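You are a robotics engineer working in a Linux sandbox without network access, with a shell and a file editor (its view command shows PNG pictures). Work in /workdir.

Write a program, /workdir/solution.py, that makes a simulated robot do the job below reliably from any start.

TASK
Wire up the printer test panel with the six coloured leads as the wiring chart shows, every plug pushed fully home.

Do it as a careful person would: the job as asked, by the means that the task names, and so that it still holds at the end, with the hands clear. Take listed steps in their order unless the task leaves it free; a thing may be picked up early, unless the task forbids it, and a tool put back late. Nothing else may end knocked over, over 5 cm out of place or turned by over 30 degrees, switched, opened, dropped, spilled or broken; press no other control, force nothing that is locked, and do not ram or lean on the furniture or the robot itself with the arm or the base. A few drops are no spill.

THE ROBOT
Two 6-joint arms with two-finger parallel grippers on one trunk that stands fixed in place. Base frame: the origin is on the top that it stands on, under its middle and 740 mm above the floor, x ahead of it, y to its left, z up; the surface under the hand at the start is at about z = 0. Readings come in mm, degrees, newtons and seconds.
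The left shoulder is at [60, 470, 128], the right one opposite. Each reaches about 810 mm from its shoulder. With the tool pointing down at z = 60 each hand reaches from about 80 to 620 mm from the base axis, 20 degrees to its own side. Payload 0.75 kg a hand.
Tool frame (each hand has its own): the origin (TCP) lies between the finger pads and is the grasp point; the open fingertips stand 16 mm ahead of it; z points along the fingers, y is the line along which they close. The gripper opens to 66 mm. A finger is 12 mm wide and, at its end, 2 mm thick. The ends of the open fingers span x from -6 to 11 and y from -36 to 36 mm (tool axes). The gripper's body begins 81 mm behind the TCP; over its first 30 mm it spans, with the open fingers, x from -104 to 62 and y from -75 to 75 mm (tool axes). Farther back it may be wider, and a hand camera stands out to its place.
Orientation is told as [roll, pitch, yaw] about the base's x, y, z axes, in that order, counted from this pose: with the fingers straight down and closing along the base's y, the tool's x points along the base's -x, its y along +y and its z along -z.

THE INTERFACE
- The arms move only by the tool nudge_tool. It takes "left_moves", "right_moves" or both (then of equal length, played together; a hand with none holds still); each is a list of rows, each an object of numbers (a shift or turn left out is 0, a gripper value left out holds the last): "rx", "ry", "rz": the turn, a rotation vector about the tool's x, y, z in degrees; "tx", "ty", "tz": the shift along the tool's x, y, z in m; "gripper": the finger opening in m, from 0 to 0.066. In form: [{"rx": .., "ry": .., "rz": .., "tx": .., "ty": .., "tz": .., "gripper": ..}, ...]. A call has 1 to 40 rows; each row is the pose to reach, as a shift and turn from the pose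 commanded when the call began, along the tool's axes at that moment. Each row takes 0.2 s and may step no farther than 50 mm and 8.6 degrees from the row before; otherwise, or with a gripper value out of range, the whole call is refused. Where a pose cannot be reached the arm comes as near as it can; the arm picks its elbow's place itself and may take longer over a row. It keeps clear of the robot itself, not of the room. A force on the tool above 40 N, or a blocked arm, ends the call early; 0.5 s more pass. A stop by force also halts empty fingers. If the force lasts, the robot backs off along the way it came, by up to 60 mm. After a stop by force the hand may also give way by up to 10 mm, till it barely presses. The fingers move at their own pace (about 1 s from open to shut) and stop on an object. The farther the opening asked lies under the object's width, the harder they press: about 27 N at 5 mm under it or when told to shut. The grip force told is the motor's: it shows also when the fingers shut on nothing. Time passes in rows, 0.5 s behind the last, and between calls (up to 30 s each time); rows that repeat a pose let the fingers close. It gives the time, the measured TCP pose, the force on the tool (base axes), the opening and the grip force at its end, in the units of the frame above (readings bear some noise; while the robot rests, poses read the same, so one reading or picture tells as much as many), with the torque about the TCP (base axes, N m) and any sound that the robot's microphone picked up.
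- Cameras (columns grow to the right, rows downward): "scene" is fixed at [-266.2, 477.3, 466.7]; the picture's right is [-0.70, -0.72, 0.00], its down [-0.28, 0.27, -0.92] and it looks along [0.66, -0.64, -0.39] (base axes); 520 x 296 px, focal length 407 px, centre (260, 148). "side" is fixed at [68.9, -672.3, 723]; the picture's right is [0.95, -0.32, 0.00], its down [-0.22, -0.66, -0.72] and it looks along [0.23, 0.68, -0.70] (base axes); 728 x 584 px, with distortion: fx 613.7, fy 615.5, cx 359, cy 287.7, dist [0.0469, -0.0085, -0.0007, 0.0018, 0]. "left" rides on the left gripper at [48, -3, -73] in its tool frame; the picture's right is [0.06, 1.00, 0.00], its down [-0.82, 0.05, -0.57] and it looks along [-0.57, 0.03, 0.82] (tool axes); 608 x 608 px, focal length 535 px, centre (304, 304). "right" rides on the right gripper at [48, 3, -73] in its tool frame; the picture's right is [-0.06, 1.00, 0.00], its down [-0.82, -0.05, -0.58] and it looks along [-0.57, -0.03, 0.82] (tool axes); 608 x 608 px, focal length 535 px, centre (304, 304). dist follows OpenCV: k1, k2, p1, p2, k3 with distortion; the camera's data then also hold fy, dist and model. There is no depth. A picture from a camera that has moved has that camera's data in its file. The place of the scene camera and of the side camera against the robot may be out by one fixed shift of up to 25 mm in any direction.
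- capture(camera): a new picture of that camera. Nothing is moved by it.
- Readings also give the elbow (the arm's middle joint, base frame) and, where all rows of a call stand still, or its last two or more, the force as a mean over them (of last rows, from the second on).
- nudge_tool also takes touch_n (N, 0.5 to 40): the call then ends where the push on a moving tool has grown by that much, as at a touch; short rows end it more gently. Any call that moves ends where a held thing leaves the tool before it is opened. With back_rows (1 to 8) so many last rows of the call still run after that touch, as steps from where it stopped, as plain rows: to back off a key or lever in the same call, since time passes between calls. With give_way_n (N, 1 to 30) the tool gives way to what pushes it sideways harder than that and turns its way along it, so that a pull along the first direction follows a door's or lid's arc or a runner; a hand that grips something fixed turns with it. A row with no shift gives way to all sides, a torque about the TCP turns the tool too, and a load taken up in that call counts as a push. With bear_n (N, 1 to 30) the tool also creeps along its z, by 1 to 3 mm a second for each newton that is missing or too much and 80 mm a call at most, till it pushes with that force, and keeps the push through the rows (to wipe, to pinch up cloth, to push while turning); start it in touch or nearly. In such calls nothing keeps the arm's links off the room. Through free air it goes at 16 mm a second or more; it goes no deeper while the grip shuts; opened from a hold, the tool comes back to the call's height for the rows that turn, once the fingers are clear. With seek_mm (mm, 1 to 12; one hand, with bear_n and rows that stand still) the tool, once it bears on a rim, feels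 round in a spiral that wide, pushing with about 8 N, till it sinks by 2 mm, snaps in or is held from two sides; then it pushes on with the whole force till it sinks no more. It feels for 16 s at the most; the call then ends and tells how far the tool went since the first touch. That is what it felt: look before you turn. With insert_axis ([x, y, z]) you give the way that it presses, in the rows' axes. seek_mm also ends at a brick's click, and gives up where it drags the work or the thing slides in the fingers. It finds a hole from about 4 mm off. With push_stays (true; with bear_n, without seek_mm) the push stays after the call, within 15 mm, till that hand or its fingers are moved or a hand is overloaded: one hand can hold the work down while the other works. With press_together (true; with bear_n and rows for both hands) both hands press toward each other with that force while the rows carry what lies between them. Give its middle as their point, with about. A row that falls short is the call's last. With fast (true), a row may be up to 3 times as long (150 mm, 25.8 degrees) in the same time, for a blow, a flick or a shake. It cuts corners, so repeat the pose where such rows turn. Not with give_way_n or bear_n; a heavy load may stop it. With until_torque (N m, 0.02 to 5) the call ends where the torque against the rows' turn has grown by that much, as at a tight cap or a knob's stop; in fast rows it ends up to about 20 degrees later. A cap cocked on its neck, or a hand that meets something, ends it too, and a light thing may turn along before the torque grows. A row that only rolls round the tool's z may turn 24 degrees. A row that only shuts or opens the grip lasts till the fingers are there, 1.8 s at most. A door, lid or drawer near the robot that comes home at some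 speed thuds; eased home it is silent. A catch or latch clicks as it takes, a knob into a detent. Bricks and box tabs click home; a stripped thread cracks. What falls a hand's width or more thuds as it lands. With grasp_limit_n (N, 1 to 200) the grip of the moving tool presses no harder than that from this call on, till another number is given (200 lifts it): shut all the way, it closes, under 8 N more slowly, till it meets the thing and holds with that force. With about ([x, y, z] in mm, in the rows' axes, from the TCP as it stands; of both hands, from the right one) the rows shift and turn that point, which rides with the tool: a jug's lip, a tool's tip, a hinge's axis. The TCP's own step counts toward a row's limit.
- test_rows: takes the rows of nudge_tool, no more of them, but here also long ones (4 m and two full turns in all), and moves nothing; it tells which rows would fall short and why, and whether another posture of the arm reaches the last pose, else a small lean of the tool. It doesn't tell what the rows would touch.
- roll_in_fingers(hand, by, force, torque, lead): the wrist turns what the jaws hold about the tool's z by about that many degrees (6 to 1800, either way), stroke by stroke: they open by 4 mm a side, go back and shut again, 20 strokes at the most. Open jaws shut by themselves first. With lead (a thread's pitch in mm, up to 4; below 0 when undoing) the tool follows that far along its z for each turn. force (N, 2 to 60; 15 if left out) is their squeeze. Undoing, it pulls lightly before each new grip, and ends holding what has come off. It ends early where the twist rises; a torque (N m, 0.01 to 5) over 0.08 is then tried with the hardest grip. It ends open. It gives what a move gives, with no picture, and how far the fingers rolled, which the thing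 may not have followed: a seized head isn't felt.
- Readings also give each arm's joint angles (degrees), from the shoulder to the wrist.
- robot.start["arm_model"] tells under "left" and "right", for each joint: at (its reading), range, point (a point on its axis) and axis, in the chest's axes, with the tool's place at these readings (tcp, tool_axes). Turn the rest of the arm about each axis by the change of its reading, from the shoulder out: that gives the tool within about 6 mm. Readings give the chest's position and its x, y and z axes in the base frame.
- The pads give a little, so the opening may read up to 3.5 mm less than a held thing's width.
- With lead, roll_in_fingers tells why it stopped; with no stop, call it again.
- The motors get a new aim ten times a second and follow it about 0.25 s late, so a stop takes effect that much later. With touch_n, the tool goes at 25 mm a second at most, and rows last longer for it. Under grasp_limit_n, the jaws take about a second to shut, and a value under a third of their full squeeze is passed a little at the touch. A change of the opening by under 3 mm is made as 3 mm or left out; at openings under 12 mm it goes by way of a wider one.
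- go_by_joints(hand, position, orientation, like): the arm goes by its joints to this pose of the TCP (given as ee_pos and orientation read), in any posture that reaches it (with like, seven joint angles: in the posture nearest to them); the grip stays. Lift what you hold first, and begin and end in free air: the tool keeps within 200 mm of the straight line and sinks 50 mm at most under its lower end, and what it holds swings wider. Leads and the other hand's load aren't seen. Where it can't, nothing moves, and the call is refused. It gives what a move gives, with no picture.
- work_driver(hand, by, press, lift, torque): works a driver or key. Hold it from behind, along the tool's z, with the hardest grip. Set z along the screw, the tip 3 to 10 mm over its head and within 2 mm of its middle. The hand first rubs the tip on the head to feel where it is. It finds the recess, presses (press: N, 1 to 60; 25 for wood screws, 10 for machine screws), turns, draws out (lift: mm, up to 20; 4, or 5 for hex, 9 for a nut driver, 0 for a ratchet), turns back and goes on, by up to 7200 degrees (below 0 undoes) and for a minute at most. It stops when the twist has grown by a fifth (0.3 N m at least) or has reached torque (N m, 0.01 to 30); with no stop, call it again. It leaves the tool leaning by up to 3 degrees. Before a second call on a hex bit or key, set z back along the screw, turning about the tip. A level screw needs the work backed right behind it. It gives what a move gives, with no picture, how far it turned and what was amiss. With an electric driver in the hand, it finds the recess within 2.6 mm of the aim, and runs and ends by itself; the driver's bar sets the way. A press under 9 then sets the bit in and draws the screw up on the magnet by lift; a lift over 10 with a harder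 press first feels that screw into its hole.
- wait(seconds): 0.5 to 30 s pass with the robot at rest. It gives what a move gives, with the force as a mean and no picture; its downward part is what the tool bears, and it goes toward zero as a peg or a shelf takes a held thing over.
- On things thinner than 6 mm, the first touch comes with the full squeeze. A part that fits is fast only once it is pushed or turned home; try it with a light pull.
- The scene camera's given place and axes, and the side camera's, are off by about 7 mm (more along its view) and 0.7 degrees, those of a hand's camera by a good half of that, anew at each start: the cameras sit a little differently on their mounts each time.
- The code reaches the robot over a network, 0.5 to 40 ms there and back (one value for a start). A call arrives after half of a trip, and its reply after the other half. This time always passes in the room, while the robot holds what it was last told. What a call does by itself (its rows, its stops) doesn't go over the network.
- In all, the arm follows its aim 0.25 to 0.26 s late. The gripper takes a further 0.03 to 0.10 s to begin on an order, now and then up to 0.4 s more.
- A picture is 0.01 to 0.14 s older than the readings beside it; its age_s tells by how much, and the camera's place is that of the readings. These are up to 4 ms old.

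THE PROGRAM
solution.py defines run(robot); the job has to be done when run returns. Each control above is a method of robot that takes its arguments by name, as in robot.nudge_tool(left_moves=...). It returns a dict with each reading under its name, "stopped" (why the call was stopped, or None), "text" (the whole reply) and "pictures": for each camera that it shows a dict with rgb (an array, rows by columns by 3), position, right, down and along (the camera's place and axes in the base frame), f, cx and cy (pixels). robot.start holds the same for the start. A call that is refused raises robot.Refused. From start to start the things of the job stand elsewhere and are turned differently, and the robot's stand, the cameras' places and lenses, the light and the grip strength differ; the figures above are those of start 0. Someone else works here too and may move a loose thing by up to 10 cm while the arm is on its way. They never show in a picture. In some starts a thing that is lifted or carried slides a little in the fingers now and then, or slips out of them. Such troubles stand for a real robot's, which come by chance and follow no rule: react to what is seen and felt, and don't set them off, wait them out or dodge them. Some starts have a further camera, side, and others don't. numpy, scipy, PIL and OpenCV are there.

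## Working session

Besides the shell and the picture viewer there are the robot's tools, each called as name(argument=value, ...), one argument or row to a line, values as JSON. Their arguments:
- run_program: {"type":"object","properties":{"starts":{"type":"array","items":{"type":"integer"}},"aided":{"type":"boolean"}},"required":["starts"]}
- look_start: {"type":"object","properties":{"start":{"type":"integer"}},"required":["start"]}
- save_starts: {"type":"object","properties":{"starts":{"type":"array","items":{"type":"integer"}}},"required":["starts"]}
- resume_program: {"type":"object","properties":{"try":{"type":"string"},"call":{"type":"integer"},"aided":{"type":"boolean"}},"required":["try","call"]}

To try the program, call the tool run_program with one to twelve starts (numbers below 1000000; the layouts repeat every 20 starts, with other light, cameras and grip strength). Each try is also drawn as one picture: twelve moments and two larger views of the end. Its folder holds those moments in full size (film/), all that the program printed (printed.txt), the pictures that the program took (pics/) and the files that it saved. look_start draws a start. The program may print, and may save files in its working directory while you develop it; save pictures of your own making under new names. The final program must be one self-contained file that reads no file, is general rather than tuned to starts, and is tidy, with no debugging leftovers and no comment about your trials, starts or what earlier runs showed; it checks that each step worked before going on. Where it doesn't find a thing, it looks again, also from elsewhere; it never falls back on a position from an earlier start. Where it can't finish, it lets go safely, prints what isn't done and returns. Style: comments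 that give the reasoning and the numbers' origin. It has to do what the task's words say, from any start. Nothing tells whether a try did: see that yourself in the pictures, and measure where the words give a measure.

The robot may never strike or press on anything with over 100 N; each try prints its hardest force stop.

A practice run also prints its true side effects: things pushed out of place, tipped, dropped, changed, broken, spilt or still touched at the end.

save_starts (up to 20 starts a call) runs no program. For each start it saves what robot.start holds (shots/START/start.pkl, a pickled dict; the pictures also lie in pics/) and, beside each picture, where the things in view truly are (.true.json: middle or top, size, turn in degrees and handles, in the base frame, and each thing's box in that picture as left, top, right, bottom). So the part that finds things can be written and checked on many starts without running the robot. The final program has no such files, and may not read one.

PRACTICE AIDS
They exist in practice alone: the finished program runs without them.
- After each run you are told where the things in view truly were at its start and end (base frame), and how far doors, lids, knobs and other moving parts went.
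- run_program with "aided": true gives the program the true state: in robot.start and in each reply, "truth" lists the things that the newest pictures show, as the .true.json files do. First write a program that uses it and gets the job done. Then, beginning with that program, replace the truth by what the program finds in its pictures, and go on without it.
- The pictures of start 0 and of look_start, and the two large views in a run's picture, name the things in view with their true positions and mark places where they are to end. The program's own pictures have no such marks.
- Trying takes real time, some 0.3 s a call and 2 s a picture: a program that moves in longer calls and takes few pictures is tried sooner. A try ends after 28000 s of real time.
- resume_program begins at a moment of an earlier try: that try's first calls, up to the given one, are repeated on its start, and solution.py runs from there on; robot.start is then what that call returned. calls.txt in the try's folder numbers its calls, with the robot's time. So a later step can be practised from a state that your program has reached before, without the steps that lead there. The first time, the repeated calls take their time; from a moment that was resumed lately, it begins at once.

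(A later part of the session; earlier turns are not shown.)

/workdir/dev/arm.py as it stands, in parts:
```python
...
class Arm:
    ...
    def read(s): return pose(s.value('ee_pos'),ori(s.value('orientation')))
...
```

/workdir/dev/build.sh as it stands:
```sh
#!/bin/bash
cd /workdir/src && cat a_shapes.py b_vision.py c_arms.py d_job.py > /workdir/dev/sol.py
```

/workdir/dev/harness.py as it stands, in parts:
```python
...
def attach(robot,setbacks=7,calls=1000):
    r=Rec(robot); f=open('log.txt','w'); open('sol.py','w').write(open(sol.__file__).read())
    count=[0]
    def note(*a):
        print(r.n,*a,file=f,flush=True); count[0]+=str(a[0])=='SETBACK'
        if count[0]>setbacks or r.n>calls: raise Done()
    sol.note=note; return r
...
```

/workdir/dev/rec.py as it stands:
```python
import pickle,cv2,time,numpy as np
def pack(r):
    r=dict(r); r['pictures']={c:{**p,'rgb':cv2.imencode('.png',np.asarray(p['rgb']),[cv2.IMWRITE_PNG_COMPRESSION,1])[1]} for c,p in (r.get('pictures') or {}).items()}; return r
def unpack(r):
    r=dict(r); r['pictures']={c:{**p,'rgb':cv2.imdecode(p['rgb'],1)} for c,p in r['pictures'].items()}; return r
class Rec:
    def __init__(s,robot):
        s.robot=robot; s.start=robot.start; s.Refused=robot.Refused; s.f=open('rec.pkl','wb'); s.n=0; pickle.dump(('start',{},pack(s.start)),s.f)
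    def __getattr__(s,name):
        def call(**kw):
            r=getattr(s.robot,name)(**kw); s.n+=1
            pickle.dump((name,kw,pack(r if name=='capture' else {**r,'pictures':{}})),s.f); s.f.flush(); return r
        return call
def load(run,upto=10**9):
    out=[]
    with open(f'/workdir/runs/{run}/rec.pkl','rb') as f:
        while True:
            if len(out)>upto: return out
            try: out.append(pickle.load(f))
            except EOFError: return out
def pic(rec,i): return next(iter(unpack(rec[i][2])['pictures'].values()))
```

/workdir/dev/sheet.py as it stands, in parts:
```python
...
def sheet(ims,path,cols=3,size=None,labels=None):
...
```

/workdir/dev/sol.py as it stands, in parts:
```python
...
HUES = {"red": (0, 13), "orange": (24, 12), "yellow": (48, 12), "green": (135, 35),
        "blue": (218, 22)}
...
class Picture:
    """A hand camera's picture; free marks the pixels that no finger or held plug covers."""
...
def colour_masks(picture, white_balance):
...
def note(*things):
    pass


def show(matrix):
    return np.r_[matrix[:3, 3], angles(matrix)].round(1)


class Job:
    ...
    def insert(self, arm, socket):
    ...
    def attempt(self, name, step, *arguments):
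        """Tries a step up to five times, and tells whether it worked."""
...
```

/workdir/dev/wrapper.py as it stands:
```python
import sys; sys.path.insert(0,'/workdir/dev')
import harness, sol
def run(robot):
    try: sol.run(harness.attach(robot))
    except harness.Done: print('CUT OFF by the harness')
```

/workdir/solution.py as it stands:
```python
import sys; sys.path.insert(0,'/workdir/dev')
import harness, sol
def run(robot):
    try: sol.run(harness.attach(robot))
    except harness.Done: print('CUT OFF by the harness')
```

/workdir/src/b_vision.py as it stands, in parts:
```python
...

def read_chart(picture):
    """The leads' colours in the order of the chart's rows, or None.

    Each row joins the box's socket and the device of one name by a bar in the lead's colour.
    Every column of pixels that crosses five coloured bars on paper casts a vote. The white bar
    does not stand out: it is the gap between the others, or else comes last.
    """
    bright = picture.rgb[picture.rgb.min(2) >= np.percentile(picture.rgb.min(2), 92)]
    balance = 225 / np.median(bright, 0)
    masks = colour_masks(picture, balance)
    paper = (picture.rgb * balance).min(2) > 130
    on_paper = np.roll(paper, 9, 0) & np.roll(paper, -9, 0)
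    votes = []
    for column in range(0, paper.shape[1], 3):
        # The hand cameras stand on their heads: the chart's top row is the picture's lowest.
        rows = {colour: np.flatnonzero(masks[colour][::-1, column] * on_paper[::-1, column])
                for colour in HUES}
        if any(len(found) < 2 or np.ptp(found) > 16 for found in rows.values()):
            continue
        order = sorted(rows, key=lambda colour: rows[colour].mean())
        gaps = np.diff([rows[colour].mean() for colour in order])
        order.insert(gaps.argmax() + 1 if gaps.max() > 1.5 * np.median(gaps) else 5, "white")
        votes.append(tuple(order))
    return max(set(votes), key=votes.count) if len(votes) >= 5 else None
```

View /workdir/tmp/a.png

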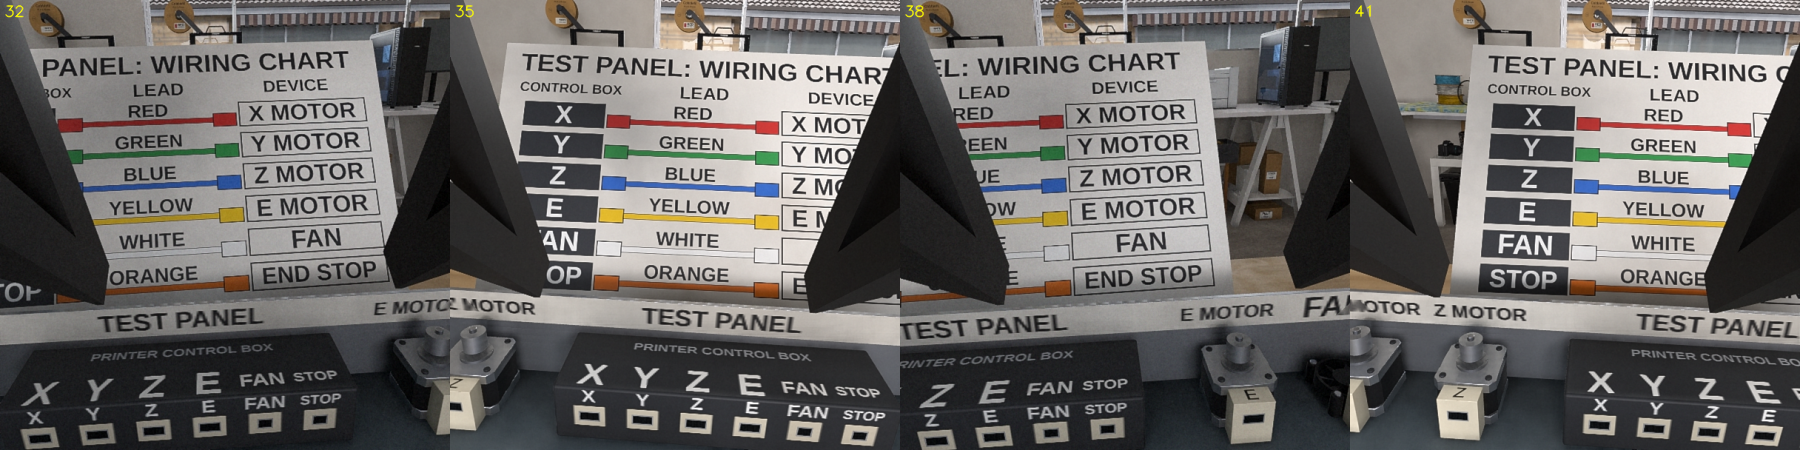

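```bash
cd /workdir/dev; cat > /tmp/t7.py <<'E'
import sys; sys.path.insert(0,'/workdir/dev')
import sol,cv2,numpy as np; from sol import *; from rec import *
r=load('015_start16',42); ims=[]
for n in (32,35):
    p=Picture(pic(r,n))
    bright = p.rgb[p.rgb.min(2) >= np.percentile(p.rgb.min(2), 92)]
    balance = 225 / np.median(bright, 0); masks=colour_masks(p,balance); paper=(p.rgb*balance).min(2)>130
    im=np.zeros((608,608,3),np.uint8); im[paper]=120
    for c,v in dict(red=(255,0,0),orange=(255,128,0),yellow=(255,255,0),green=(0,255,0),blue=(0,0,255)).items(): im[masks[c]>0]=v
    ims.append(im[::-1,::-1]); print((p.rgb*balance)[::-1,::-1][370:410:3,280].round().tolist())
cv2.imwrite('/workdir/tmp/a.png',np.hstack(ims)[...,::-1])
E
python3 /tmp/t7.py
```

```text
[[184.0, 185.0, 185.0], [176.0, 175.0, 176.0], [170.0, 170.0, 171.0], [160.0, 159.0, 159.0], [130.0, 81.0, 53.0], [145.0, 75.0, 29.0], [120.0, 70.0, 38.0], [129.0, 129.0, 129.0], [124.0, 128.0, 130.0], [121.0, 126.0, 129.0], [119.0, 122.0, 125.0], [115.0, 119.0, 120.0], [121.0, 122.0, 122.0], [134.0, 135.0, 134.0]]
[[124.0, 123.0, 124.0], [169.0, 169.0, 168.0], [162.0, 161.0, 159.0], [154.0, 151.0, 149.0], [116.0, 72.0, 46.0], [121.0, 64.0, 29.0], [96.0, 58.0, 37.0], [108.0, 105.0, 102.0], [98.0, 97.0, 94.0], [93.0, 91.0, 88.0], [90.0, 87.0, 85.0], [87.0, 85.0, 83.0], [137.0, 136.0, 135.0], [177.0, 177.0, 178.0]]
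```

View /workdir/tmp/a.png

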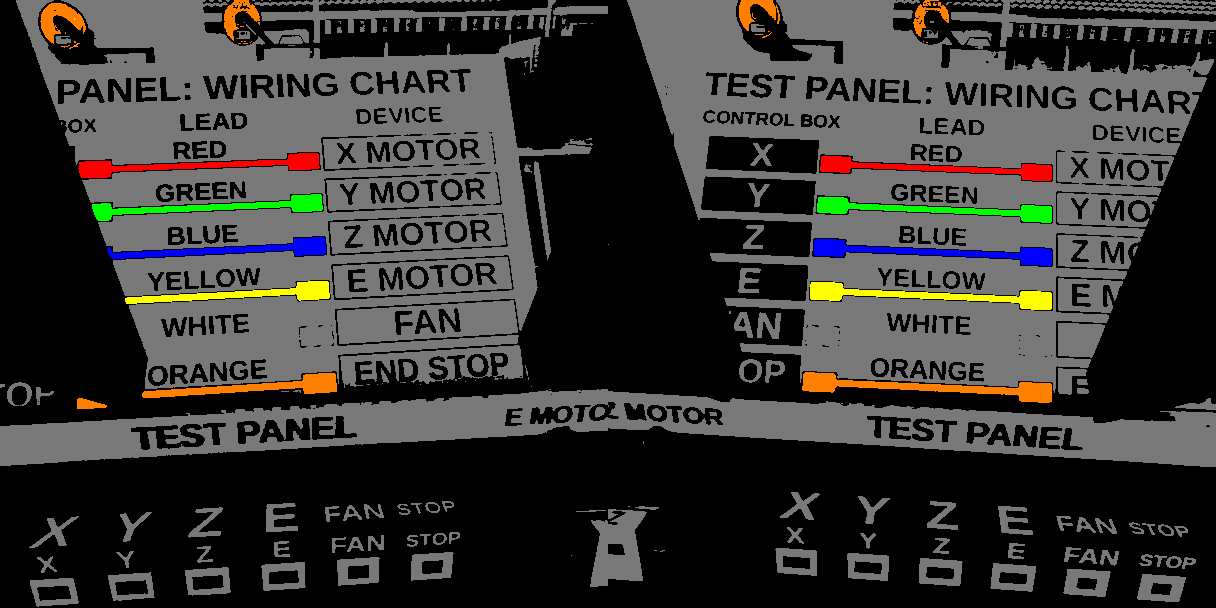

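```bash
cd /workdir/src && python3 - <<'E'
b=open('b_vision.py').read()
i=b.index("def read_chart")
b=b[:i]+'''def read_chart(picture):
    """The leads' colours in the order of the chart's rows, or None.

    Each row joins the box's socket and the device of one name by a bar in the lead's colour.
    Every column of pixels that crosses five coloured bars on paper casts a vote. The white bar
    is the gap between the others; with no gap, its thin outline tells whether it comes first.
    """
    bright = picture.rgb[picture.rgb.min(2) >= np.percentile(picture.rgb.min(2), 92)]
    balance = 225 / np.median(bright, 0)
    # The hand cameras stand on their heads, so the rows are reversed.
    masks = {colour: mask[::-1] for colour, mask in colour_masks(picture, balance).items()}
    rgb = (picture.rgb * balance)[::-1]
    paper = rgb.min(2) > np.maximum(0.75 * rgb.max(2), 55)  # grey, also where it lies in shade
    on_paper = np.roll(paper, 9, 0) & np.roll(paper, -9, 0)
    votes = []
    for column in range(0, paper.shape[1], 3):
        rows = {colour: np.flatnonzero(masks[colour][:, column] * on_paper[:, column]) for colour in HUES}
        if any(len(found) < 2 or np.ptp(found) > 16 for found in rows.values()):
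            continue
        order = sorted(rows, key=lambda colour: rows[colour].mean())
        gaps = np.diff([rows[colour].mean() for colour in order])
        above = rgb[int(rows[order[0]].mean() - np.median(gaps)) + np.arange(-6, 7), column, 1]
        at_end = 0 if above.min() < 0.9 * np.median(above) else 5
        order.insert(gaps.argmax() + 1 if gaps.max() > 1.5 * np.median(gaps) else at_end, "white")
        votes.append(tuple(order))
    note("  votes", len(votes), len(set(votes)))
    return max(set(votes), key=votes.count) if len(votes) >= 5 else None

'''
open('b_vision.py','w').write(b)
E
bash ../dev/build.sh; cd ../dev; cat > /tmp/t7.py <<'E'
import sys; sys.path.insert(0,'/workdir/dev')
import sol,cv2,numpy as np; from sol import *; from rec import *
sol.note=print
r=load('015_start16',42)
for n in (32,35,38,41): print(read_chart(Picture(pic(r,n))))
E
python3 /tmp/t7.py
cat > startup.py <<'E'
import sys; sys.path.insert(0,'/workdir/dev')
import harness, sol
def run(robot):
    job=sol.Job(harness.attach(robot))
    for arm in job.rig.arms: job.attempt('cam',job.find_mount,arm)
    if job.attempt('panel',job.calibrate) and job.attempt('chart',job.read_leads):
        for y in (-300,-100,100,300): job.attempt('survey',job.survey,-60,y)
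        print('plugs',[len(v) for v in job.loose.values()])
        for lead,v in job.loose.items(): sol.note('FOUND',lead.colour,[sol.show(p).tolist() for p in v])
E
cp startup.py ../solution.py
```

```text
  votes 45 1
('red', 'green', 'blue', 'yellow', 'white', 'orange')
  votes 55 1
('red', 'green', 'blue', 'yellow', 'white', 'orange')
  votes 15 1
('red', 'green', 'blue', 'yellow', 'white', 'orange')
  votes 48 1
('red', 'green', 'blue', 'yellow', 'white', 'orange')
```

run_program(
  starts=[1,2,3,6,8,9,10,12,13,14,15,16],
)

```text
start 1: the program ran to its end; ended at 50 s after 41 calls; force stops 0; side effects: none; picture: runs/016_start1/film.png
truly, at the start (base frame, mm): red lead middle [267.0, 109.0, 15.0]; red lead plug middle [352.0, 136.0, 17.0], turned -91.0 degrees; red lead plug middle [351.0, 78.0, 17.0], turned -91.0 degrees; green lead middle [265.0, -15.0, 15.0]; green lead plug middle [350.0, 12.0, 17.0], turned -91.0 degrees; green lead plug middle [349.0, -45.0, 17.0], turned -91.0 degrees; blue lead middle [268.0, 233.0, 15.0]; blue lead plug middle [354.0, 260.0, 17.0], turned -91.0 degrees; blue lead plug middle [353.0, 202.0, 17.0], turned -91.0 degrees; yellow lead middle [260.0, -387.0, 15.0]; yellow lead plug middle [345.0, -359.0, 17.0], turned -91.0 degrees; yellow lead plug middle [344.0, -417.0, 17.0], turned -91.0 degrees; white lead middle [263.0, -139.0, 15.0]; white lead plug middle [348.0, -111.0, 17.0], turned -91.0 degrees; white lead plug middle [348.0, -169.0, 17.0], turned -91.0 degrees; orange lead middle [262.0, -263.0, 15.0]
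truly, at the end (base frame, mm): red lead middle [267.0, 109.0, 15.0]; red lead plug middle [352.0, 136.0, 17.0], turned -91.0 degrees; red lead plug middle [351.0, 78.0, 17.0], turned -91.0 degrees; green lead middle [265.0, -15.0, 15.0]; green lead plug middle [350.0, 12.0, 17.0], turned -91.0 degrees; green lead plug middle [349.0, -45.0, 17.0], turned -91.0 degrees; blue lead middle [268.0, 233.0, 15.0]; blue lead plug middle [354.0, 260.0, 17.0], turned -91.0 degrees; blue lead plug middle [353.0, 202.0, 17.0], turned -91.0 degrees; yellow lead middle [260.0, -387.0, 15.0]; yellow lead plug middle [345.0, -359.0, 17.0], turned -91.0 degrees; yellow lead plug middle [344.0, -417.0, 17.0], turned -91.0 degrees; white lead middle [263.0, -139.0, 15.0]; white lead plug middle [348.0, -111.0, 17.0], turned -91.0 degrees; white lead plug middle [348.0, -169.0, 17.0], turned -91.0 degrees; orange lead middle [262.0, -263.0, 15.0]
Chart: X red, Y green, Z blue, E yellow, FAN white, STOP orange
plugs [2, 2, 2, 2, 2, 2]

start 2: the program ran to its end; ended at 49 s after 41 calls; force stops 0; side effects: none; picture: runs/016_start2/film.png
truly, at the start (base frame, mm): red lead middle [244.0, 102.0, 15.0]; red lead plug middle [328.0, 133.0, 17.0], turned -88.0 degrees; red lead plug middle [330.0, 75.0, 17.0], turned -88.0 degrees; green lead middle [248.0, -22.0, 15.0]; green lead plug middle [332.0, 9.0, 17.0], turned -88.0 degrees; green lead plug middle [333.0, -48.0, 17.0], turned -88.0 degrees; blue lead middle [240.0, 226.0, 15.0]; blue lead plug middle [324.0, 257.0, 17.0], turned -88.0 degrees; blue lead plug middle [326.0, 199.0, 17.0], turned -88.0 degrees; yellow lead middle [259.0, -394.0, 15.0]; yellow lead plug middle [343.0, -362.0,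 17.0], turned -88.0 degrees; yellow lead plug middle [345.0, -420.0, 17.0], turned -88.0 degrees; white lead middle [252.0, -146.0, 15.0]; white lead plug middle [335.0, -114.0, 17.0], turned -88.0 degrees; white lead plug middle [337.0, -172.0, 17.0], turned -88.0 degrees; orange lead middle [256.0, -270.0, 15.0]
truly, at the end (base frame, mm): red lead middle [244.0, 102.0, 15.0]; red lead plug middle [328.0, 133.0, 17.0], turned -88.0 degrees; red lead plug middle [330.0, 75.0, 17.0], turned -88.0 degrees; green lead middle [248.0, -22.0, 15.0]; green lead plug middle [332.0, 9.0, 17.0], turned -88.0 degrees; green lead plug middle [333.0, -48.0, 17.0], turned -88.0 degrees; blue lead middle [240.0, 226.0, 15.0]; blue lead plug middle [324.0, 257.0, 17.0], turned -88.0 degrees; blue lead plug middle [326.0, 199.0, 17.0], turned -88.0 degrees; yellow lead middle [259.0, -394.0, 15.0]; yellow lead plug middle [343.0, -362.0, 17.0], turned -88.0 degrees; yellow lead plug middle [345.0, -420.0, 17.0], turned -88.0 degrees; white lead middle [252.0, -146.0, 15.0]; white lead plug middle [335.0, -114.0, 17.0], turned -88.0 degrees; white lead plug middle [337.0, -172.0, 17.0], turned -88.0 degrees; orange lead middle [256.0, -270.0, 15.0]
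Chart: X red, Y green, Z blue, E yellow, FAN white, STOP orange
plugs [2, 2, 2, 2, 2, 2]

start 3: the program ran to its end; ended at 50 s after 41 calls; force stops 0; side effects: none; picture: runs/016_start3/film.png
truly, at the start (base frame, mm): red lead middle [250.0, 111.0, 15.0]; red lead plug middle [335.0, 140.0, 17.0], turned -90.0 degrees; red lead plug middle [334.0, 82.0, 17.0], turned -90.0 degrees; green lead middle [250.0, -13.0, 15.0]; green lead plug middle [334.0, 16.0, 17.0], turned -90.0 degrees; green lead plug middle [334.0, -42.0, 17.0], turned -90.0 degrees; blue lead middle [250.0, 235.0, 15.0]; blue lead plug middle [335.0, 264.0, 17.0], turned -90.0 degrees; blue lead plug middle [335.0, 206.0, 17.0], turned -90.0 degrees; yellow lead middle [249.0, -385.0, 15.0]; yellow lead plug middle [333.0, -356.0, 17.0], turned -90.0 degrees; yellow lead plug middle [333.0, -414.0, 17.0], turned -90.0 degrees; white lead middle [249.0, -137.0, 15.0]; white lead plug middle [334.0, -108.0, 17.0], turned -90.0 degrees; white lead plug middle [334.0, -166.0, 17.0], turned -90.0 degrees; orange lead middle [249.0, -261.0, 15.0]
truly, at the end (base frame, mm): red lead middle [250.0, 111.0, 15.0]; red lead plug middle [335.0, 140.0, 17.0], turned -90.0 degrees; red lead plug middle [334.0, 82.0, 17.0], turned -90.0 degrees; green lead middle [250.0, -13.0, 15.0]; green lead plug middle [334.0, 16.0, 17.0], turned -90.0 degrees; green lead plug middle [334.0, -42.0, 17.0], turned -90.0 degrees; blue lead middle [250.0, 235.0, 15.0]; blue lead plug middle [335.0, 264.0, 17.0], turned -90.0 degrees; blue lead plug middle [335.0, 206.0, 17.0], turned -90.0 degrees; yellow lead middle [249.0, -385.0, 15.0]; yellow lead plug middle [333.0, -356.0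, 17.0], turned -90.0 degrees; yellow lead plug middle [333.0, -414.0, 17.0], turned -90.0 degrees; white lead middle [249.0, -137.0, 15.0]; white lead plug middle [334.0, -108.0, 17.0], turned -90.0 degrees; white lead plug middle [334.0, -166.0, 17.0], turned -90.0 degrees; orange lead middle [249.0, -261.0, 15.0]
Chart: X red, Y green, Z blue, E yellow, FAN white, STOP orange
plugs [2, 2, 2, 2, 2, 2]

start 6: the program ran to its end; ended at 49 s after 41 calls; force stops 0; side effects: none; picture: runs/016_start6/film.png
truly, at the start (base frame, mm): red lead middle [265.0, 105.0, 15.0]; red lead plug middle [350.0, 131.0, 17.0], turned -91.0 degrees; red lead plug middle [349.0, 73.0, 17.0], turned -91.0 degrees; green lead middle [262.0, -20.0, 15.0]; green lead plug middle [347.0, 8.0, 17.0], turned -91.0 degrees; green lead plug middle [346.0, -50.0, 17.0], turned -91.0 degrees; blue lead middle [267.0, 228.0, 15.0]; blue lead plug middle [353.0, 255.0, 17.0], turned -91.0 degrees; blue lead plug middle [352.0, 197.0, 17.0], turned -91.0 degrees; yellow lead middle [254.0, -392.0, 15.0]; yellow lead plug middle [340.0, -364.0, 17.0], turned -91.0 degrees; yellow lead plug middle [338.0, -422.0, 17.0], turned -91.0 degrees; white lead middle [260.0, -144.0, 15.0]; white lead plug middle [345.0, -116.0, 17.0], turned -91.0 degrees; white lead plug middle [344.0, -174.0, 17.0], turned -91.0 degrees; orange lead middle [257.0, -268.0, 15.0]
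truly, at the end (base frame, mm): red lead middle [265.0, 105.0, 15.0]; red lead plug middle [350.0, 131.0, 17.0], turned -91.0 degrees; red lead plug middle [349.0, 73.0, 17.0], turned -91.0 degrees; green lead middle [262.0, -20.0, 15.0]; green lead plug middle [347.0, 8.0, 17.0], turned -91.0 degrees; green lead plug middle [346.0, -50.0, 17.0], turned -91.0 degrees; blue lead middle [267.0, 228.0, 15.0]; blue lead plug middle [353.0, 255.0, 17.0], turned -91.0 degrees; blue lead plug middle [352.0, 197.0, 17.0], turned -91.0 degrees; yellow lead middle [254.0, -392.0, 15.0]; yellow lead plug middle [340.0, -364.0, 17.0], turned -91.0 degrees; yellow lead plug middle [338.0, -422.0, 17.0], turned -91.0 degrees; white lead middle [260.0, -144.0, 15.0]; white lead plug middle [345.0, -116.0, 17.0], turned -91.0 degrees; white lead plug middle [344.0, -174.0, 17.0], turned -91.0 degrees; orange lead middle [257.0, -268.0, 15.0]
Chart: X red, Y green, Z blue, E yellow, FAN white, STOP orange
plugs [2, 2, 2, 2, 2, 2]

start 8: the program ran to its end; ended at 49 s after 41 calls; force stops 0; side effects: none; picture: runs/016_start8/film.png
truly, at the start (base frame, mm): red lead middle [266.0, 107.0, 15.0]; red lead plug middle [351.0, 135.0, 17.0], turned -90.0 degrees; red lead plug middle [351.0, 77.0, 17.0], turned -90.0 degrees; green lead middle [266.0, -18.0, 15.0]; green lead plug middle [351.0, 11.0, 17.0], turned -90.0 degrees; green lead plug middle [350.0, -47.0, 17.0], turned -90.0 degrees; blue lead middle [265.0, 230.0, 15.0]; blue lead plug middle [351.0, 259.0, 17.0], turned -90.0 degrees; blue lead plug middle [351.0, 201.0, 17.0], turned -90.0 degrees; yellow lead middle [266.0, -390.0, 15.0]; yellow lead plug middle [350.0, -361.0,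 17.0], turned -90.0 degrees; yellow lead plug middle [350.0, -419.0, 17.0], turned -90.0 degrees; white lead middle [266.0, -142.0, 15.0]; white lead plug middle [350.0, -113.0, 17.0], turned -90.0 degrees; white lead plug middle [350.0, -171.0, 17.0], turned -90.0 degrees; orange lead middle [266.0, -266.0, 15.0]
truly, at the end (base frame, mm): red lead middle [266.0, 107.0, 15.0]; red lead plug middle [351.0, 135.0, 17.0], turned -90.0 degrees; red lead plug middle [351.0, 77.0, 17.0], turned -90.0 degrees; green lead middle [266.0, -18.0, 15.0]; green lead plug middle [351.0, 11.0, 17.0], turned -90.0 degrees; green lead plug middle [350.0, -47.0, 17.0], turned -90.0 degrees; blue lead middle [265.0, 230.0, 15.0]; blue lead plug middle [351.0, 259.0, 17.0], turned -90.0 degrees; blue lead plug middle [351.0, 201.0, 17.0], turned -90.0 degrees; yellow lead middle [266.0, -390.0, 15.0]; yellow lead plug middle [350.0, -361.0, 17.0], turned -90.0 degrees; yellow lead plug middle [350.0, -419.0, 17.0], turned -90.0 degrees; white lead middle [266.0, -142.0, 15.0]; white lead plug middle [350.0, -113.0, 17.0], turned -90.0 degrees; white lead plug middle [350.0, -171.0, 17.0], turned -90.0 degrees; orange lead middle [266.0, -266.0, 15.0]
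Chart: X red, Y green, Z blue, E yellow, FAN white, STOP orange
plugs [2, 2, 2, 2, 2, 2]

start 9: the program ran to its end; ended at 49 s after 41 calls; force stops 0; side effects: none; picture: runs/016_start9/film.png
truly, at the start (base frame, mm): red lead middle [277.0, 113.0, 15.0]; red lead plug middle [363.0, 140.0, 17.0], turned -91.0 degrees; red lead plug middle [362.0, 82.0, 17.0], turned -91.0 degrees; green lead middle [276.0, -12.0, 15.0]; green lead plug middle [361.0, 16.0, 17.0], turned -91.0 degrees; green lead plug middle [360.0, -42.0, 17.0], turned -91.0 degrees; blue lead middle [279.0, 236.0, 15.0]; blue lead plug middle [365.0, 263.0, 17.0], turned -91.0 degrees; blue lead plug middle [364.0, 206.0, 17.0], turned -91.0 degrees; yellow lead middle [269.0, -384.0, 15.0]; yellow lead plug middle [354.0, -356.0, 17.0], turned -91.0 degrees; yellow lead plug middle [353.0, -414.0, 17.0], turned -91.0 degrees; white lead middle [273.0, -136.0, 15.0]; white lead plug middle [358.0, -108.0, 17.0], turned -91.0 degrees; white lead plug middle [357.0, -166.0, 17.0], turned -91.0 degrees; orange lead middle [271.0, -260.0, 15.0]
truly, at the end (base frame, mm): red lead middle [277.0, 113.0, 15.0]; red lead plug middle [363.0, 140.0, 17.0], turned -91.0 degrees; red lead plug middle [362.0, 82.0, 17.0], turned -91.0 degrees; green lead middle [276.0, -12.0, 15.0]; green lead plug middle [361.0, 16.0, 17.0], turned -91.0 degrees; green lead plug middle [360.0, -42.0, 17.0], turned -91.0 degrees; blue lead middle [279.0, 236.0, 15.0]; blue lead plug middle [365.0, 263.0, 17.0], turned -91.0 degrees; blue lead plug middle [364.0, 206.0, 17.0], turned -91.0 degrees; yellow lead middle [269.0, -384.0, 15.0]; yellow lead plug middle [354.0, -356.0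, 17.0], turned -91.0 degrees; yellow lead plug middle [353.0, -414.0, 17.0], turned -91.0 degrees; white lead middle [273.0, -136.0, 15.0]; white lead plug middle [358.0, -108.0, 17.0], turned -91.0 degrees; white lead plug middle [357.0, -166.0, 17.0], turned -91.0 degrees; orange lead middle [271.0, -260.0, 15.0]
Chart: X red, Y green, Z blue, E yellow, FAN white, STOP orange
plugs [2, 2, 2, 2, 2, 2]

start 10: the program ran to its end; ended at 52 s after 43 calls; force stops 0; side effects: none; picture: runs/016_start10/film.png
truly, at the start (base frame, mm): red lead middle [266.0, 107.0, 15.0]; red lead plug middle [351.0, 135.0, 17.0], turned -90.0 degrees; red lead plug middle [351.0, 77.0, 17.0], turned -90.0 degrees; green lead middle [266.0, -18.0, 15.0]; green lead plug middle [351.0, 11.0, 17.0], turned -90.0 degrees; green lead plug middle [350.0, -47.0, 17.0], turned -90.0 degrees; blue lead middle [265.0, 230.0, 15.0]; blue lead plug middle [351.0, 259.0, 17.0], turned -90.0 degrees; blue lead plug middle [351.0, 201.0, 17.0], turned -90.0 degrees; yellow lead middle [266.0, -390.0, 15.0]; yellow lead plug middle [350.0, -361.0, 17.0], turned -90.0 degrees; yellow lead plug middle [350.0, -419.0, 17.0], turned -90.0 degrees; white lead middle [266.0, -142.0, 15.0]; white lead plug middle [350.0, -113.0, 17.0], turned -90.0 degrees; white lead plug middle [350.0, -171.0, 17.0], turned -90.0 degrees; orange lead middle [266.0, -266.0, 15.0]
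truly, at the end (base frame, mm): red lead middle [266.0, 107.0, 15.0]; red lead plug middle [351.0, 135.0, 17.0], turned -90.0 degrees; red lead plug middle [351.0, 77.0, 17.0], turned -90.0 degrees; green lead middle [266.0, -18.0, 15.0]; green lead plug middle [351.0, 11.0, 17.0], turned -90.0 degrees; green lead plug middle [350.0, -47.0, 17.0], turned -90.0 degrees; blue lead middle [265.0, 230.0, 15.0]; blue lead plug middle [351.0, 259.0, 17.0], turned -90.0 degrees; blue lead plug middle [351.0, 201.0, 17.0], turned -90.0 degrees; yellow lead middle [266.0, -390.0, 15.0]; yellow lead plug middle [350.0, -361.0, 17.0], turned -90.0 degrees; yellow lead plug middle [350.0, -419.0, 17.0], turned -90.0 degrees; white lead middle [266.0, -142.0, 15.0]; white lead plug middle [350.0, -113.0, 17.0], turned -90.0 degrees; white lead plug middle [350.0, -171.0, 17.0], turned -90.0 degrees; orange lead middle [266.0, -266.0, 15.0]
Chart: X red, Y green, Z blue, E yellow, FAN white, STOP orange
plugs [2, 2, 2, 2, 2, 2]

start 12: the program ran to its end; ended at 97 s after 75 calls; force stops 0; side effects: none; picture: runs/016_start12/film.png
truly, at the start (base frame, mm): red lead middle [266.0, 107.0, 15.0]; red lead plug middle [351.0, 135.0, 17.0], turned -90.0 degrees; red lead plug middle [351.0, 77.0, 17.0], turned -90.0 degrees; green lead middle [266.0, -18.0, 15.0]; green lead plug middle [351.0, 11.0, 17.0], turned -90.0 degrees; green lead plug middle [350.0, -47.0, 17.0], turned -90.0 degrees; blue lead middle [265.0, 230.0, 15.0]; blue lead plug middle [351.0, 259.0, 17.0], turned -90.0 degrees; blue lead plug middle [351.0, 201.0, 17.0], turned -90.0 degrees; yellow lead middle [266.0, -390.0, 15.0]; yellow lead plug middle [350.0, -361.0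, 17.0], turned -90.0 degrees; yellow lead plug middle [350.0, -419.0, 17.0], turned -90.0 degrees; white lead middle [266.0, -142.0, 15.0]; white lead plug middle [350.0, -113.0, 17.0], turned -90.0 degrees; white lead plug middle [350.0, -171.0, 17.0], turned -90.0 degrees; orange lead middle [266.0, -266.0, 15.0]
truly, at the end (base frame, mm): red lead middle [266.0, 107.0, 15.0]; red lead plug middle [351.0, 135.0, 17.0], turned -90.0 degrees; red lead plug middle [351.0, 77.0, 17.0], turned -90.0 degrees; green lead middle [266.0, -18.0, 15.0]; green lead plug middle [351.0, 11.0, 17.0], turned -90.0 degrees; green lead plug middle [350.0, -47.0, 17.0], turned -90.0 degrees; blue lead middle [265.0, 230.0, 15.0]; blue lead plug middle [351.0, 259.0, 17.0], turned -90.0 degrees; blue lead plug middle [351.0, 201.0, 17.0], turned -90.0 degrees; yellow lead middle [266.0, -390.0, 15.0]; yellow lead plug middle [350.0, -361.0, 17.0], turned -90.0 degrees; yellow lead plug middle [350.0, -419.0, 17.0], turned -90.0 degrees; white lead middle [266.0, -142.0, 15.0]; white lead plug middle [350.0, -113.0, 17.0], turned -90.0 degrees; white lead plug middle [350.0, -171.0, 17.0], turned -90.0 degrees; orange lead middle [266.0, -266.0, 15.0]
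panel: the views of the panel do not agree
panel: the views of the panel do not agree
panel: the views of the panel do not agree
panel: the views of the panel do not agree
Chart: X red, Y green, Z blue, E yellow, FAN white, STOP orange
plugs [2, 2, 2, 0, 2, 2]

start 13: the program ran to its end; ended at 50 s after 41 calls; force stops 0; side effects: none; picture: runs/016_start13/film.png
truly, at the start (base frame, mm): red lead middle [260.0, 114.0, 15.0]; red lead plug middle [346.0, 139.0, 17.0], turned -93.0 degrees; red lead plug middle [343.0, 81.0, 17.0], turned -93.0 degrees; green lead middle [254.0, -10.0, 15.0]; green lead plug middle [340.0, 15.0, 17.0], turned -93.0 degrees; green lead plug middle [337.0, -43.0, 17.0], turned -93.0 degrees; blue lead middle [265.0, 237.0, 15.0]; blue lead plug middle [351.0, 263.0, 17.0], turned -93.0 degrees; blue lead plug middle [349.0, 205.0, 17.0], turned -93.0 degrees; yellow lead middle [237.0, -382.0, 15.0]; yellow lead plug middle [323.0, -357.0, 17.0], turned -93.0 degrees; yellow lead plug middle [320.0, -415.0, 17.0], turned -93.0 degrees; white lead middle [248.0, -134.0, 15.0]; white lead plug middle [334.0, -109.0, 17.0], turned -93.0 degrees; white lead plug middle [332.0, -167.0, 17.0], turned -93.0 degrees; orange lead middle [243.0, -258.0, 15.0]
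truly, at the end (base frame, mm): red lead middle [260.0, 114.0, 15.0]; red lead plug middle [346.0, 139.0, 17.0], turned -93.0 degrees; red lead plug middle [343.0, 81.0, 17.0], turned -93.0 degrees; green lead middle [254.0, -10.0, 15.0]; green lead plug middle [340.0, 15.0, 17.0], turned -93.0 degrees; green lead plug middle [337.0, -43.0, 17.0], turned -93.0 degrees; blue lead middle [265.0, 237.0, 15.0]; blue lead plug middle [351.0, 263.0, 17.0], turned -93.0 degrees; blue lead plug middle [349.0, 205.0, 17.0], turned -93.0 degrees; yellow lead middle [237.0, -382.0, 15.0]; yellow lead plug middle [323.0, -357.0, 17.0], turned -93.0 degrees; yellow lead plug middle [320.0, -415.0, 17.0], turned -93.0 degrees; white lead middle [248.0, -134.0, 15.0]; white lead plug middle [334.0, -109.0, 17.0], turned -93.0 degrees; white lead plug middle [332.0, -167.0, 17.0], turned -93.0 degrees; orange lead middle [243.0, -258.0, 15.0]
Chart: X red, Y green, Z blue, E yellow, FAN white, STOP orange
plugs [2, 2, 2, 2, 2, 2]

start 14: the program ran to its end; ended at 50 s after 41 calls; force stops 0; side effects: none; picture: runs/016_start14/film.png
truly, at the start (base frame, mm): red lead middle [270.0, 108.0, 15.0]; red lead plug middle [354.0, 138.0, 17.0], turned -89.0 degrees; red lead plug middle [356.0, 80.0, 17.0], turned -89.0 degrees; green lead middle [273.0, -16.0, 15.0]; green lead plug middle [357.0, 14.0, 17.0], turned -89.0 degrees; green lead plug middle [358.0, -44.0, 17.0], turned -89.0 degrees; blue lead middle [267.0, 231.0, 15.0]; blue lead plug middle [351.0, 262.0, 17.0], turned -89.0 degrees; blue lead plug middle [353.0, 204.0, 17.0], turned -89.0 degrees; yellow lead middle [282.0, -389.0, 15.0]; yellow lead plug middle [365.0, -358.0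, 17.0], turned -89.0 degrees; yellow lead plug middle [367.0, -416.0, 17.0], turned -89.0 degrees; white lead middle [276.0, -140.0, 15.0]; white lead plug middle [360.0, -110.0, 17.0], turned -89.0 degrees; white lead plug middle [361.0, -168.0, 17.0], turned -89.0 degrees; orange lead middle [279.0, -265.0, 15.0]
truly, at the end (base frame, mm): red lead middle [270.0, 108.0, 15.0]; red lead plug middle [354.0, 138.0, 17.0], turned -89.0 degrees; red lead plug middle [356.0, 80.0, 17.0], turned -89.0 degrees; green lead middle [273.0, -16.0, 15.0]; green lead plug middle [357.0, 14.0, 17.0], turned -89.0 degrees; green lead plug middle [358.0, -44.0, 17.0], turned -89.0 degrees; blue lead middle [267.0, 231.0, 15.0]; blue lead plug middle [351.0, 262.0, 17.0], turned -89.0 degrees; blue lead plug middle [353.0, 204.0, 17.0], turned -89.0 degrees; yellow lead middle [282.0, -389.0, 15.0]; yellow lead plug middle [365.0, -358.0, 17.0], turned -89.0 degrees; yellow lead plug middle [367.0, -416.0, 17.0], turned -89.0 degrees; white lead middle [276.0, -140.0, 15.0]; white lead plug middle [360.0, -110.0, 17.0], turned -89.0 degrees; white lead plug middle [361.0, -168.0, 17.0], turned -89.0 degrees; orange lead middle [279.0, -265.0, 15.0]
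Chart: X red, Y green, Z blue, E yellow, FAN white, STOP orange
plugs [2, 2, 2, 0, 2, 2]

start 15: the program ran to its end; ended at 51 s after 43 calls; force stops 0; side effects: none; picture: runs/016_start15/film.png
truly, at the start (base frame, mm): red lead middle [247.0, 204.0, 15.0]; red lead plug middle [333.0, 231.0, 17.0], turned -91.0 degrees; red lead plug middle [332.0, 173.0, 17.0], turned -91.0 degrees; green lead middle [245.0, 80.0, 15.0]; green lead plug middle [330.0, 107.0, 17.0], turned -91.0 degrees; green lead plug middle [329.0, 49.0, 17.0], turned -91.0 degrees; blue lead middle [249.0, 327.0, 15.0]; blue lead plug middle [335.0, 355.0, 17.0], turned -91.0 degrees; blue lead plug middle [334.0, 297.0, 17.0], turned -91.0 degrees; yellow lead middle [239.0, -293.0, 15.0]; yellow lead plug middle [324.0, -265.0, 17.0], turned -91.0 degrees; yellow lead plug middle [323.0, -323.0, 17.0], turned -91.0 degrees; white lead middle [243.0, -44.0, 15.0]; white lead plug middle [328.0, -17.0, 17.0], turned -91.0 degrees; white lead plug middle [327.0, -75.0, 17.0], turned -91.0 degrees; orange lead middle [241.0, -169.0, 15.0]
truly, at the end (base frame, mm): red lead middle [247.0, 204.0, 15.0]; red lead plug middle [333.0, 231.0, 17.0], turned -91.0 degrees; red lead plug middle [332.0, 173.0, 17.0], turned -91.0 degrees; green lead middle [245.0, 80.0, 15.0]; green lead plug middle [330.0, 107.0, 17.0], turned -91.0 degrees; green lead plug middle [329.0, 49.0, 17.0], turned -91.0 degrees; blue lead middle [249.0, 327.0, 15.0]; blue lead plug middle [335.0, 355.0, 17.0], turned -91.0 degrees; blue lead plug middle [334.0, 297.0, 17.0], turned -91.0 degrees; yellow lead middle [239.0, -293.0, 15.0]; yellow lead plug middle [324.0, -265.0,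 17.0], turned -91.0 degrees; yellow lead plug middle [323.0, -323.0, 17.0], turned -91.0 degrees; white lead middle [243.0, -44.0, 15.0]; white lead plug middle [328.0, -17.0, 17.0], turned -91.0 degrees; white lead plug middle [327.0, -75.0, 17.0], turned -91.0 degrees; orange lead middle [241.0, -169.0, 15.0]
Chart: X red, Y green, Z blue, E yellow, FAN white, STOP orange
plugs [2, 2, 2, 2, 2, 2]

start 16: the program ran to its end; ended at 48 s after 41 calls; force stops 0; side effects: none; picture: runs/016_start16/film.png
truly, at the start (base frame, mm): red lead middle [241.0, 155.0, 15.0]; red lead plug middle [327.0, 181.0, 17.0], turned -92.0 degrees; red lead plug middle [325.0, 123.0, 17.0], turned -92.0 degrees; green lead middle [238.0, 30.0, 15.0]; green lead plug middle [323.0, 57.0, 17.0], turned -92.0 degrees; green lead plug middle [322.0, -1.0, 17.0], turned -92.0 degrees; blue lead middle [244.0, 278.0, 15.0]; blue lead plug middle [330.0, 305.0, 17.0], turned -92.0 degrees; blue lead plug middle [328.0, 247.0, 17.0], turned -92.0 degrees; yellow lead middle [228.0, -342.0, 15.0]; yellow lead plug middle [313.0, -315.0, 17.0], turned -92.0 degrees; yellow lead plug middle [311.0, -373.0, 17.0], turned -92.0 degrees; white lead middle [234.0, -94.0, 15.0]; white lead plug middle [320.0, -67.0, 17.0], turned -92.0 degrees; white lead plug middle [318.0, -125.0, 17.0], turned -92.0 degrees; orange lead middle [231.0, -218.0, 15.0]
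truly, at the end (base frame, mm): red lead middle [241.0, 155.0, 15.0]; red lead plug middle [327.0, 181.0, 17.0], turned -92.0 degrees; red lead plug middle [325.0, 123.0, 17.0], turned -92.0 degrees; green lead middle [238.0, 30.0, 15.0]; green lead plug middle [323.0, 57.0, 17.0], turned -92.0 degrees; green lead plug middle [322.0, -1.0, 17.0], turned -92.0 degrees; blue lead middle [244.0, 278.0, 15.0]; blue lead plug middle [330.0, 305.0, 17.0], turned -92.0 degrees; blue lead plug middle [328.0, 247.0, 17.0], turned -92.0 degrees; yellow lead middle [228.0, -342.0, 15.0]; yellow lead plug middle [313.0, -315.0, 17.0], turned -92.0 degrees; yellow lead plug middle [311.0, -373.0, 17.0], turned -92.0 degrees; white lead middle [234.0, -94.0, 15.0]; white lead plug middle [320.0, -67.0, 17.0], turned -92.0 degrees; white lead plug middle [318.0, -125.0, 17.0], turned -92.0 degrees; orange lead middle [231.0, -218.0, 15.0]
Chart: X red, Y green, Z blue, E yellow, FAN white, STOP orange
plugs [2, 2, 2, 2, 2, 2]
```

```bash
cd /workdir/dev; cp wrapper.py ../solution.py; head -42 ../runs/016_start12/log.txt | cut -c1-150; cat > /tmp/t8.py <<'E'
import sys; sys.path.insert(0,'/workdir/dev')
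from rec import *; from sheet import *
import glob
ims=[];lab=[]
for k in (1,2,3,6,8,9,10,12,13,14,15,16):
    r=load(f'016_start{k}'); caps=[i for i,x in enumerate(r) if x[0]=='capture']; ims.append(pic(r,caps[-4])['rgb'][::-1,::-1][:420]); lab.append(k)
sheet(ims,'/workdir/tmp/a.png',4,(450,310),lab)
E
python3 /tmp/t8.py
```

```text
3   mount 66 0.98 [ 51.6  -3.7 -74.8 -35.2   0.2  86.4]
5   mount 45 0.95 [ 51.6  -3.7 -74.8 -35.2   0.2  86.3]
7   mount 24 0.95 [ 51.5  -3.6 -74.7 -35.2   0.2  86.4]
11   mount 66 0.99 [ 51.5  -2.1 -76.2 -35.   -0.3  93.5]
13   mount 45 0.99 [ 51.6  -1.9 -76.2 -35.   -0.4  93.5]
15   mount 24 0.9 [ 51.6  -2.  -76.2 -35.1  -0.3  93.6]
18   search left 123 69 166 0.73
18 [412.1   2.3  12.    0.    0.    0.3] [ 0.21  0.09  0.02 -1.61 -0.49 -0.21]
20   search left 222 63 222 1.0
20 SETBACK panel the views of the panel do not agree
22   search left 110 38 169 0.67
24   search left 205 131 205 1.0
24 [418.5 -73.5  12.    0.    0.    1. ] [-0.21  0.05  0.07 -1.76 -0.51  0.17]
26   search left 305 206 305 1.0
26 [423.3 -77.   12.   -0.    0.    0.6] [-0.26  0.84 -0.78 -2.38 -0.68 -0.35]
28   search left 228 57 228 1.0
28 [422.4 -77.1  12.   -0.    0.    0.6] [-0.24  0.84 -0.81 -2.28 -0.57 -0.36]
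31   search right 153 74 156 0.97
31 [427.5 -64.   12.1  -0.    0.    1.6] [-11.47  -0.65   0.78  -5.47   0.36 -11.73]
33   search right 390 212 391 1.0
33 SETBACK panel the views of the panel do not agree
36   search left 253 169 253 1.0
36 [417.3 -72.8  12.   -0.    0.    1.1] [-0.13  0.07  0.03 -1.75 -0.24  0.35]
38   search left 268 69 269 1.0
38 [418.3 -73.8  12.   -0.    0.    0.8] [-0.09  0.39 -0.27 -2.06 -0.27  0.14]
40   search left 306 206 306 1.0
40 [422.5 -74.8  12.   -0.    0.    0.9] [-0.22  0.81 -0.75 -2.37 -0.33  0.02]
43   search right 153 74 156 0.97
43 [428.  -64.6  12.1  -0.    0.    1.8] [-11.42  -0.63   0.83  -5.72   0.17 -11.79]
45   search right 383 207 384 1.0
45 SETBACK panel the views of the panel do not agree
48   search left 85 39 85 1.0
48 [ 426.9 -227.5   12.     0.     0.     2.1] [-0.64  0.04  0.21 -1.41 -0.07  0.73]
50   search left 348 234 349 1.0
50 SETBACK panel the views of the panel do not agree
52   search left 291 125 291 1.0
52 [417.6 -76.6  12.   -0.    0.   -0.2] [ 0.43  0.45  0.05 -2.88 -0.73 -0.52]
54   search left 265 68 266 1.0
54 [416.3 -75.7  12.   -0.    0.    0.1] [ 0.43  0.36  0.07 -2.67 -0.57 -0.24]
56   search left 305 206 305 1.0
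56 [416.8 -77.   12.   -0.    0.    0.1] [ 0.51  0.39  0.04 -2.78 -0.75 -0.26]
59   search right 222 153 222 1.0
```

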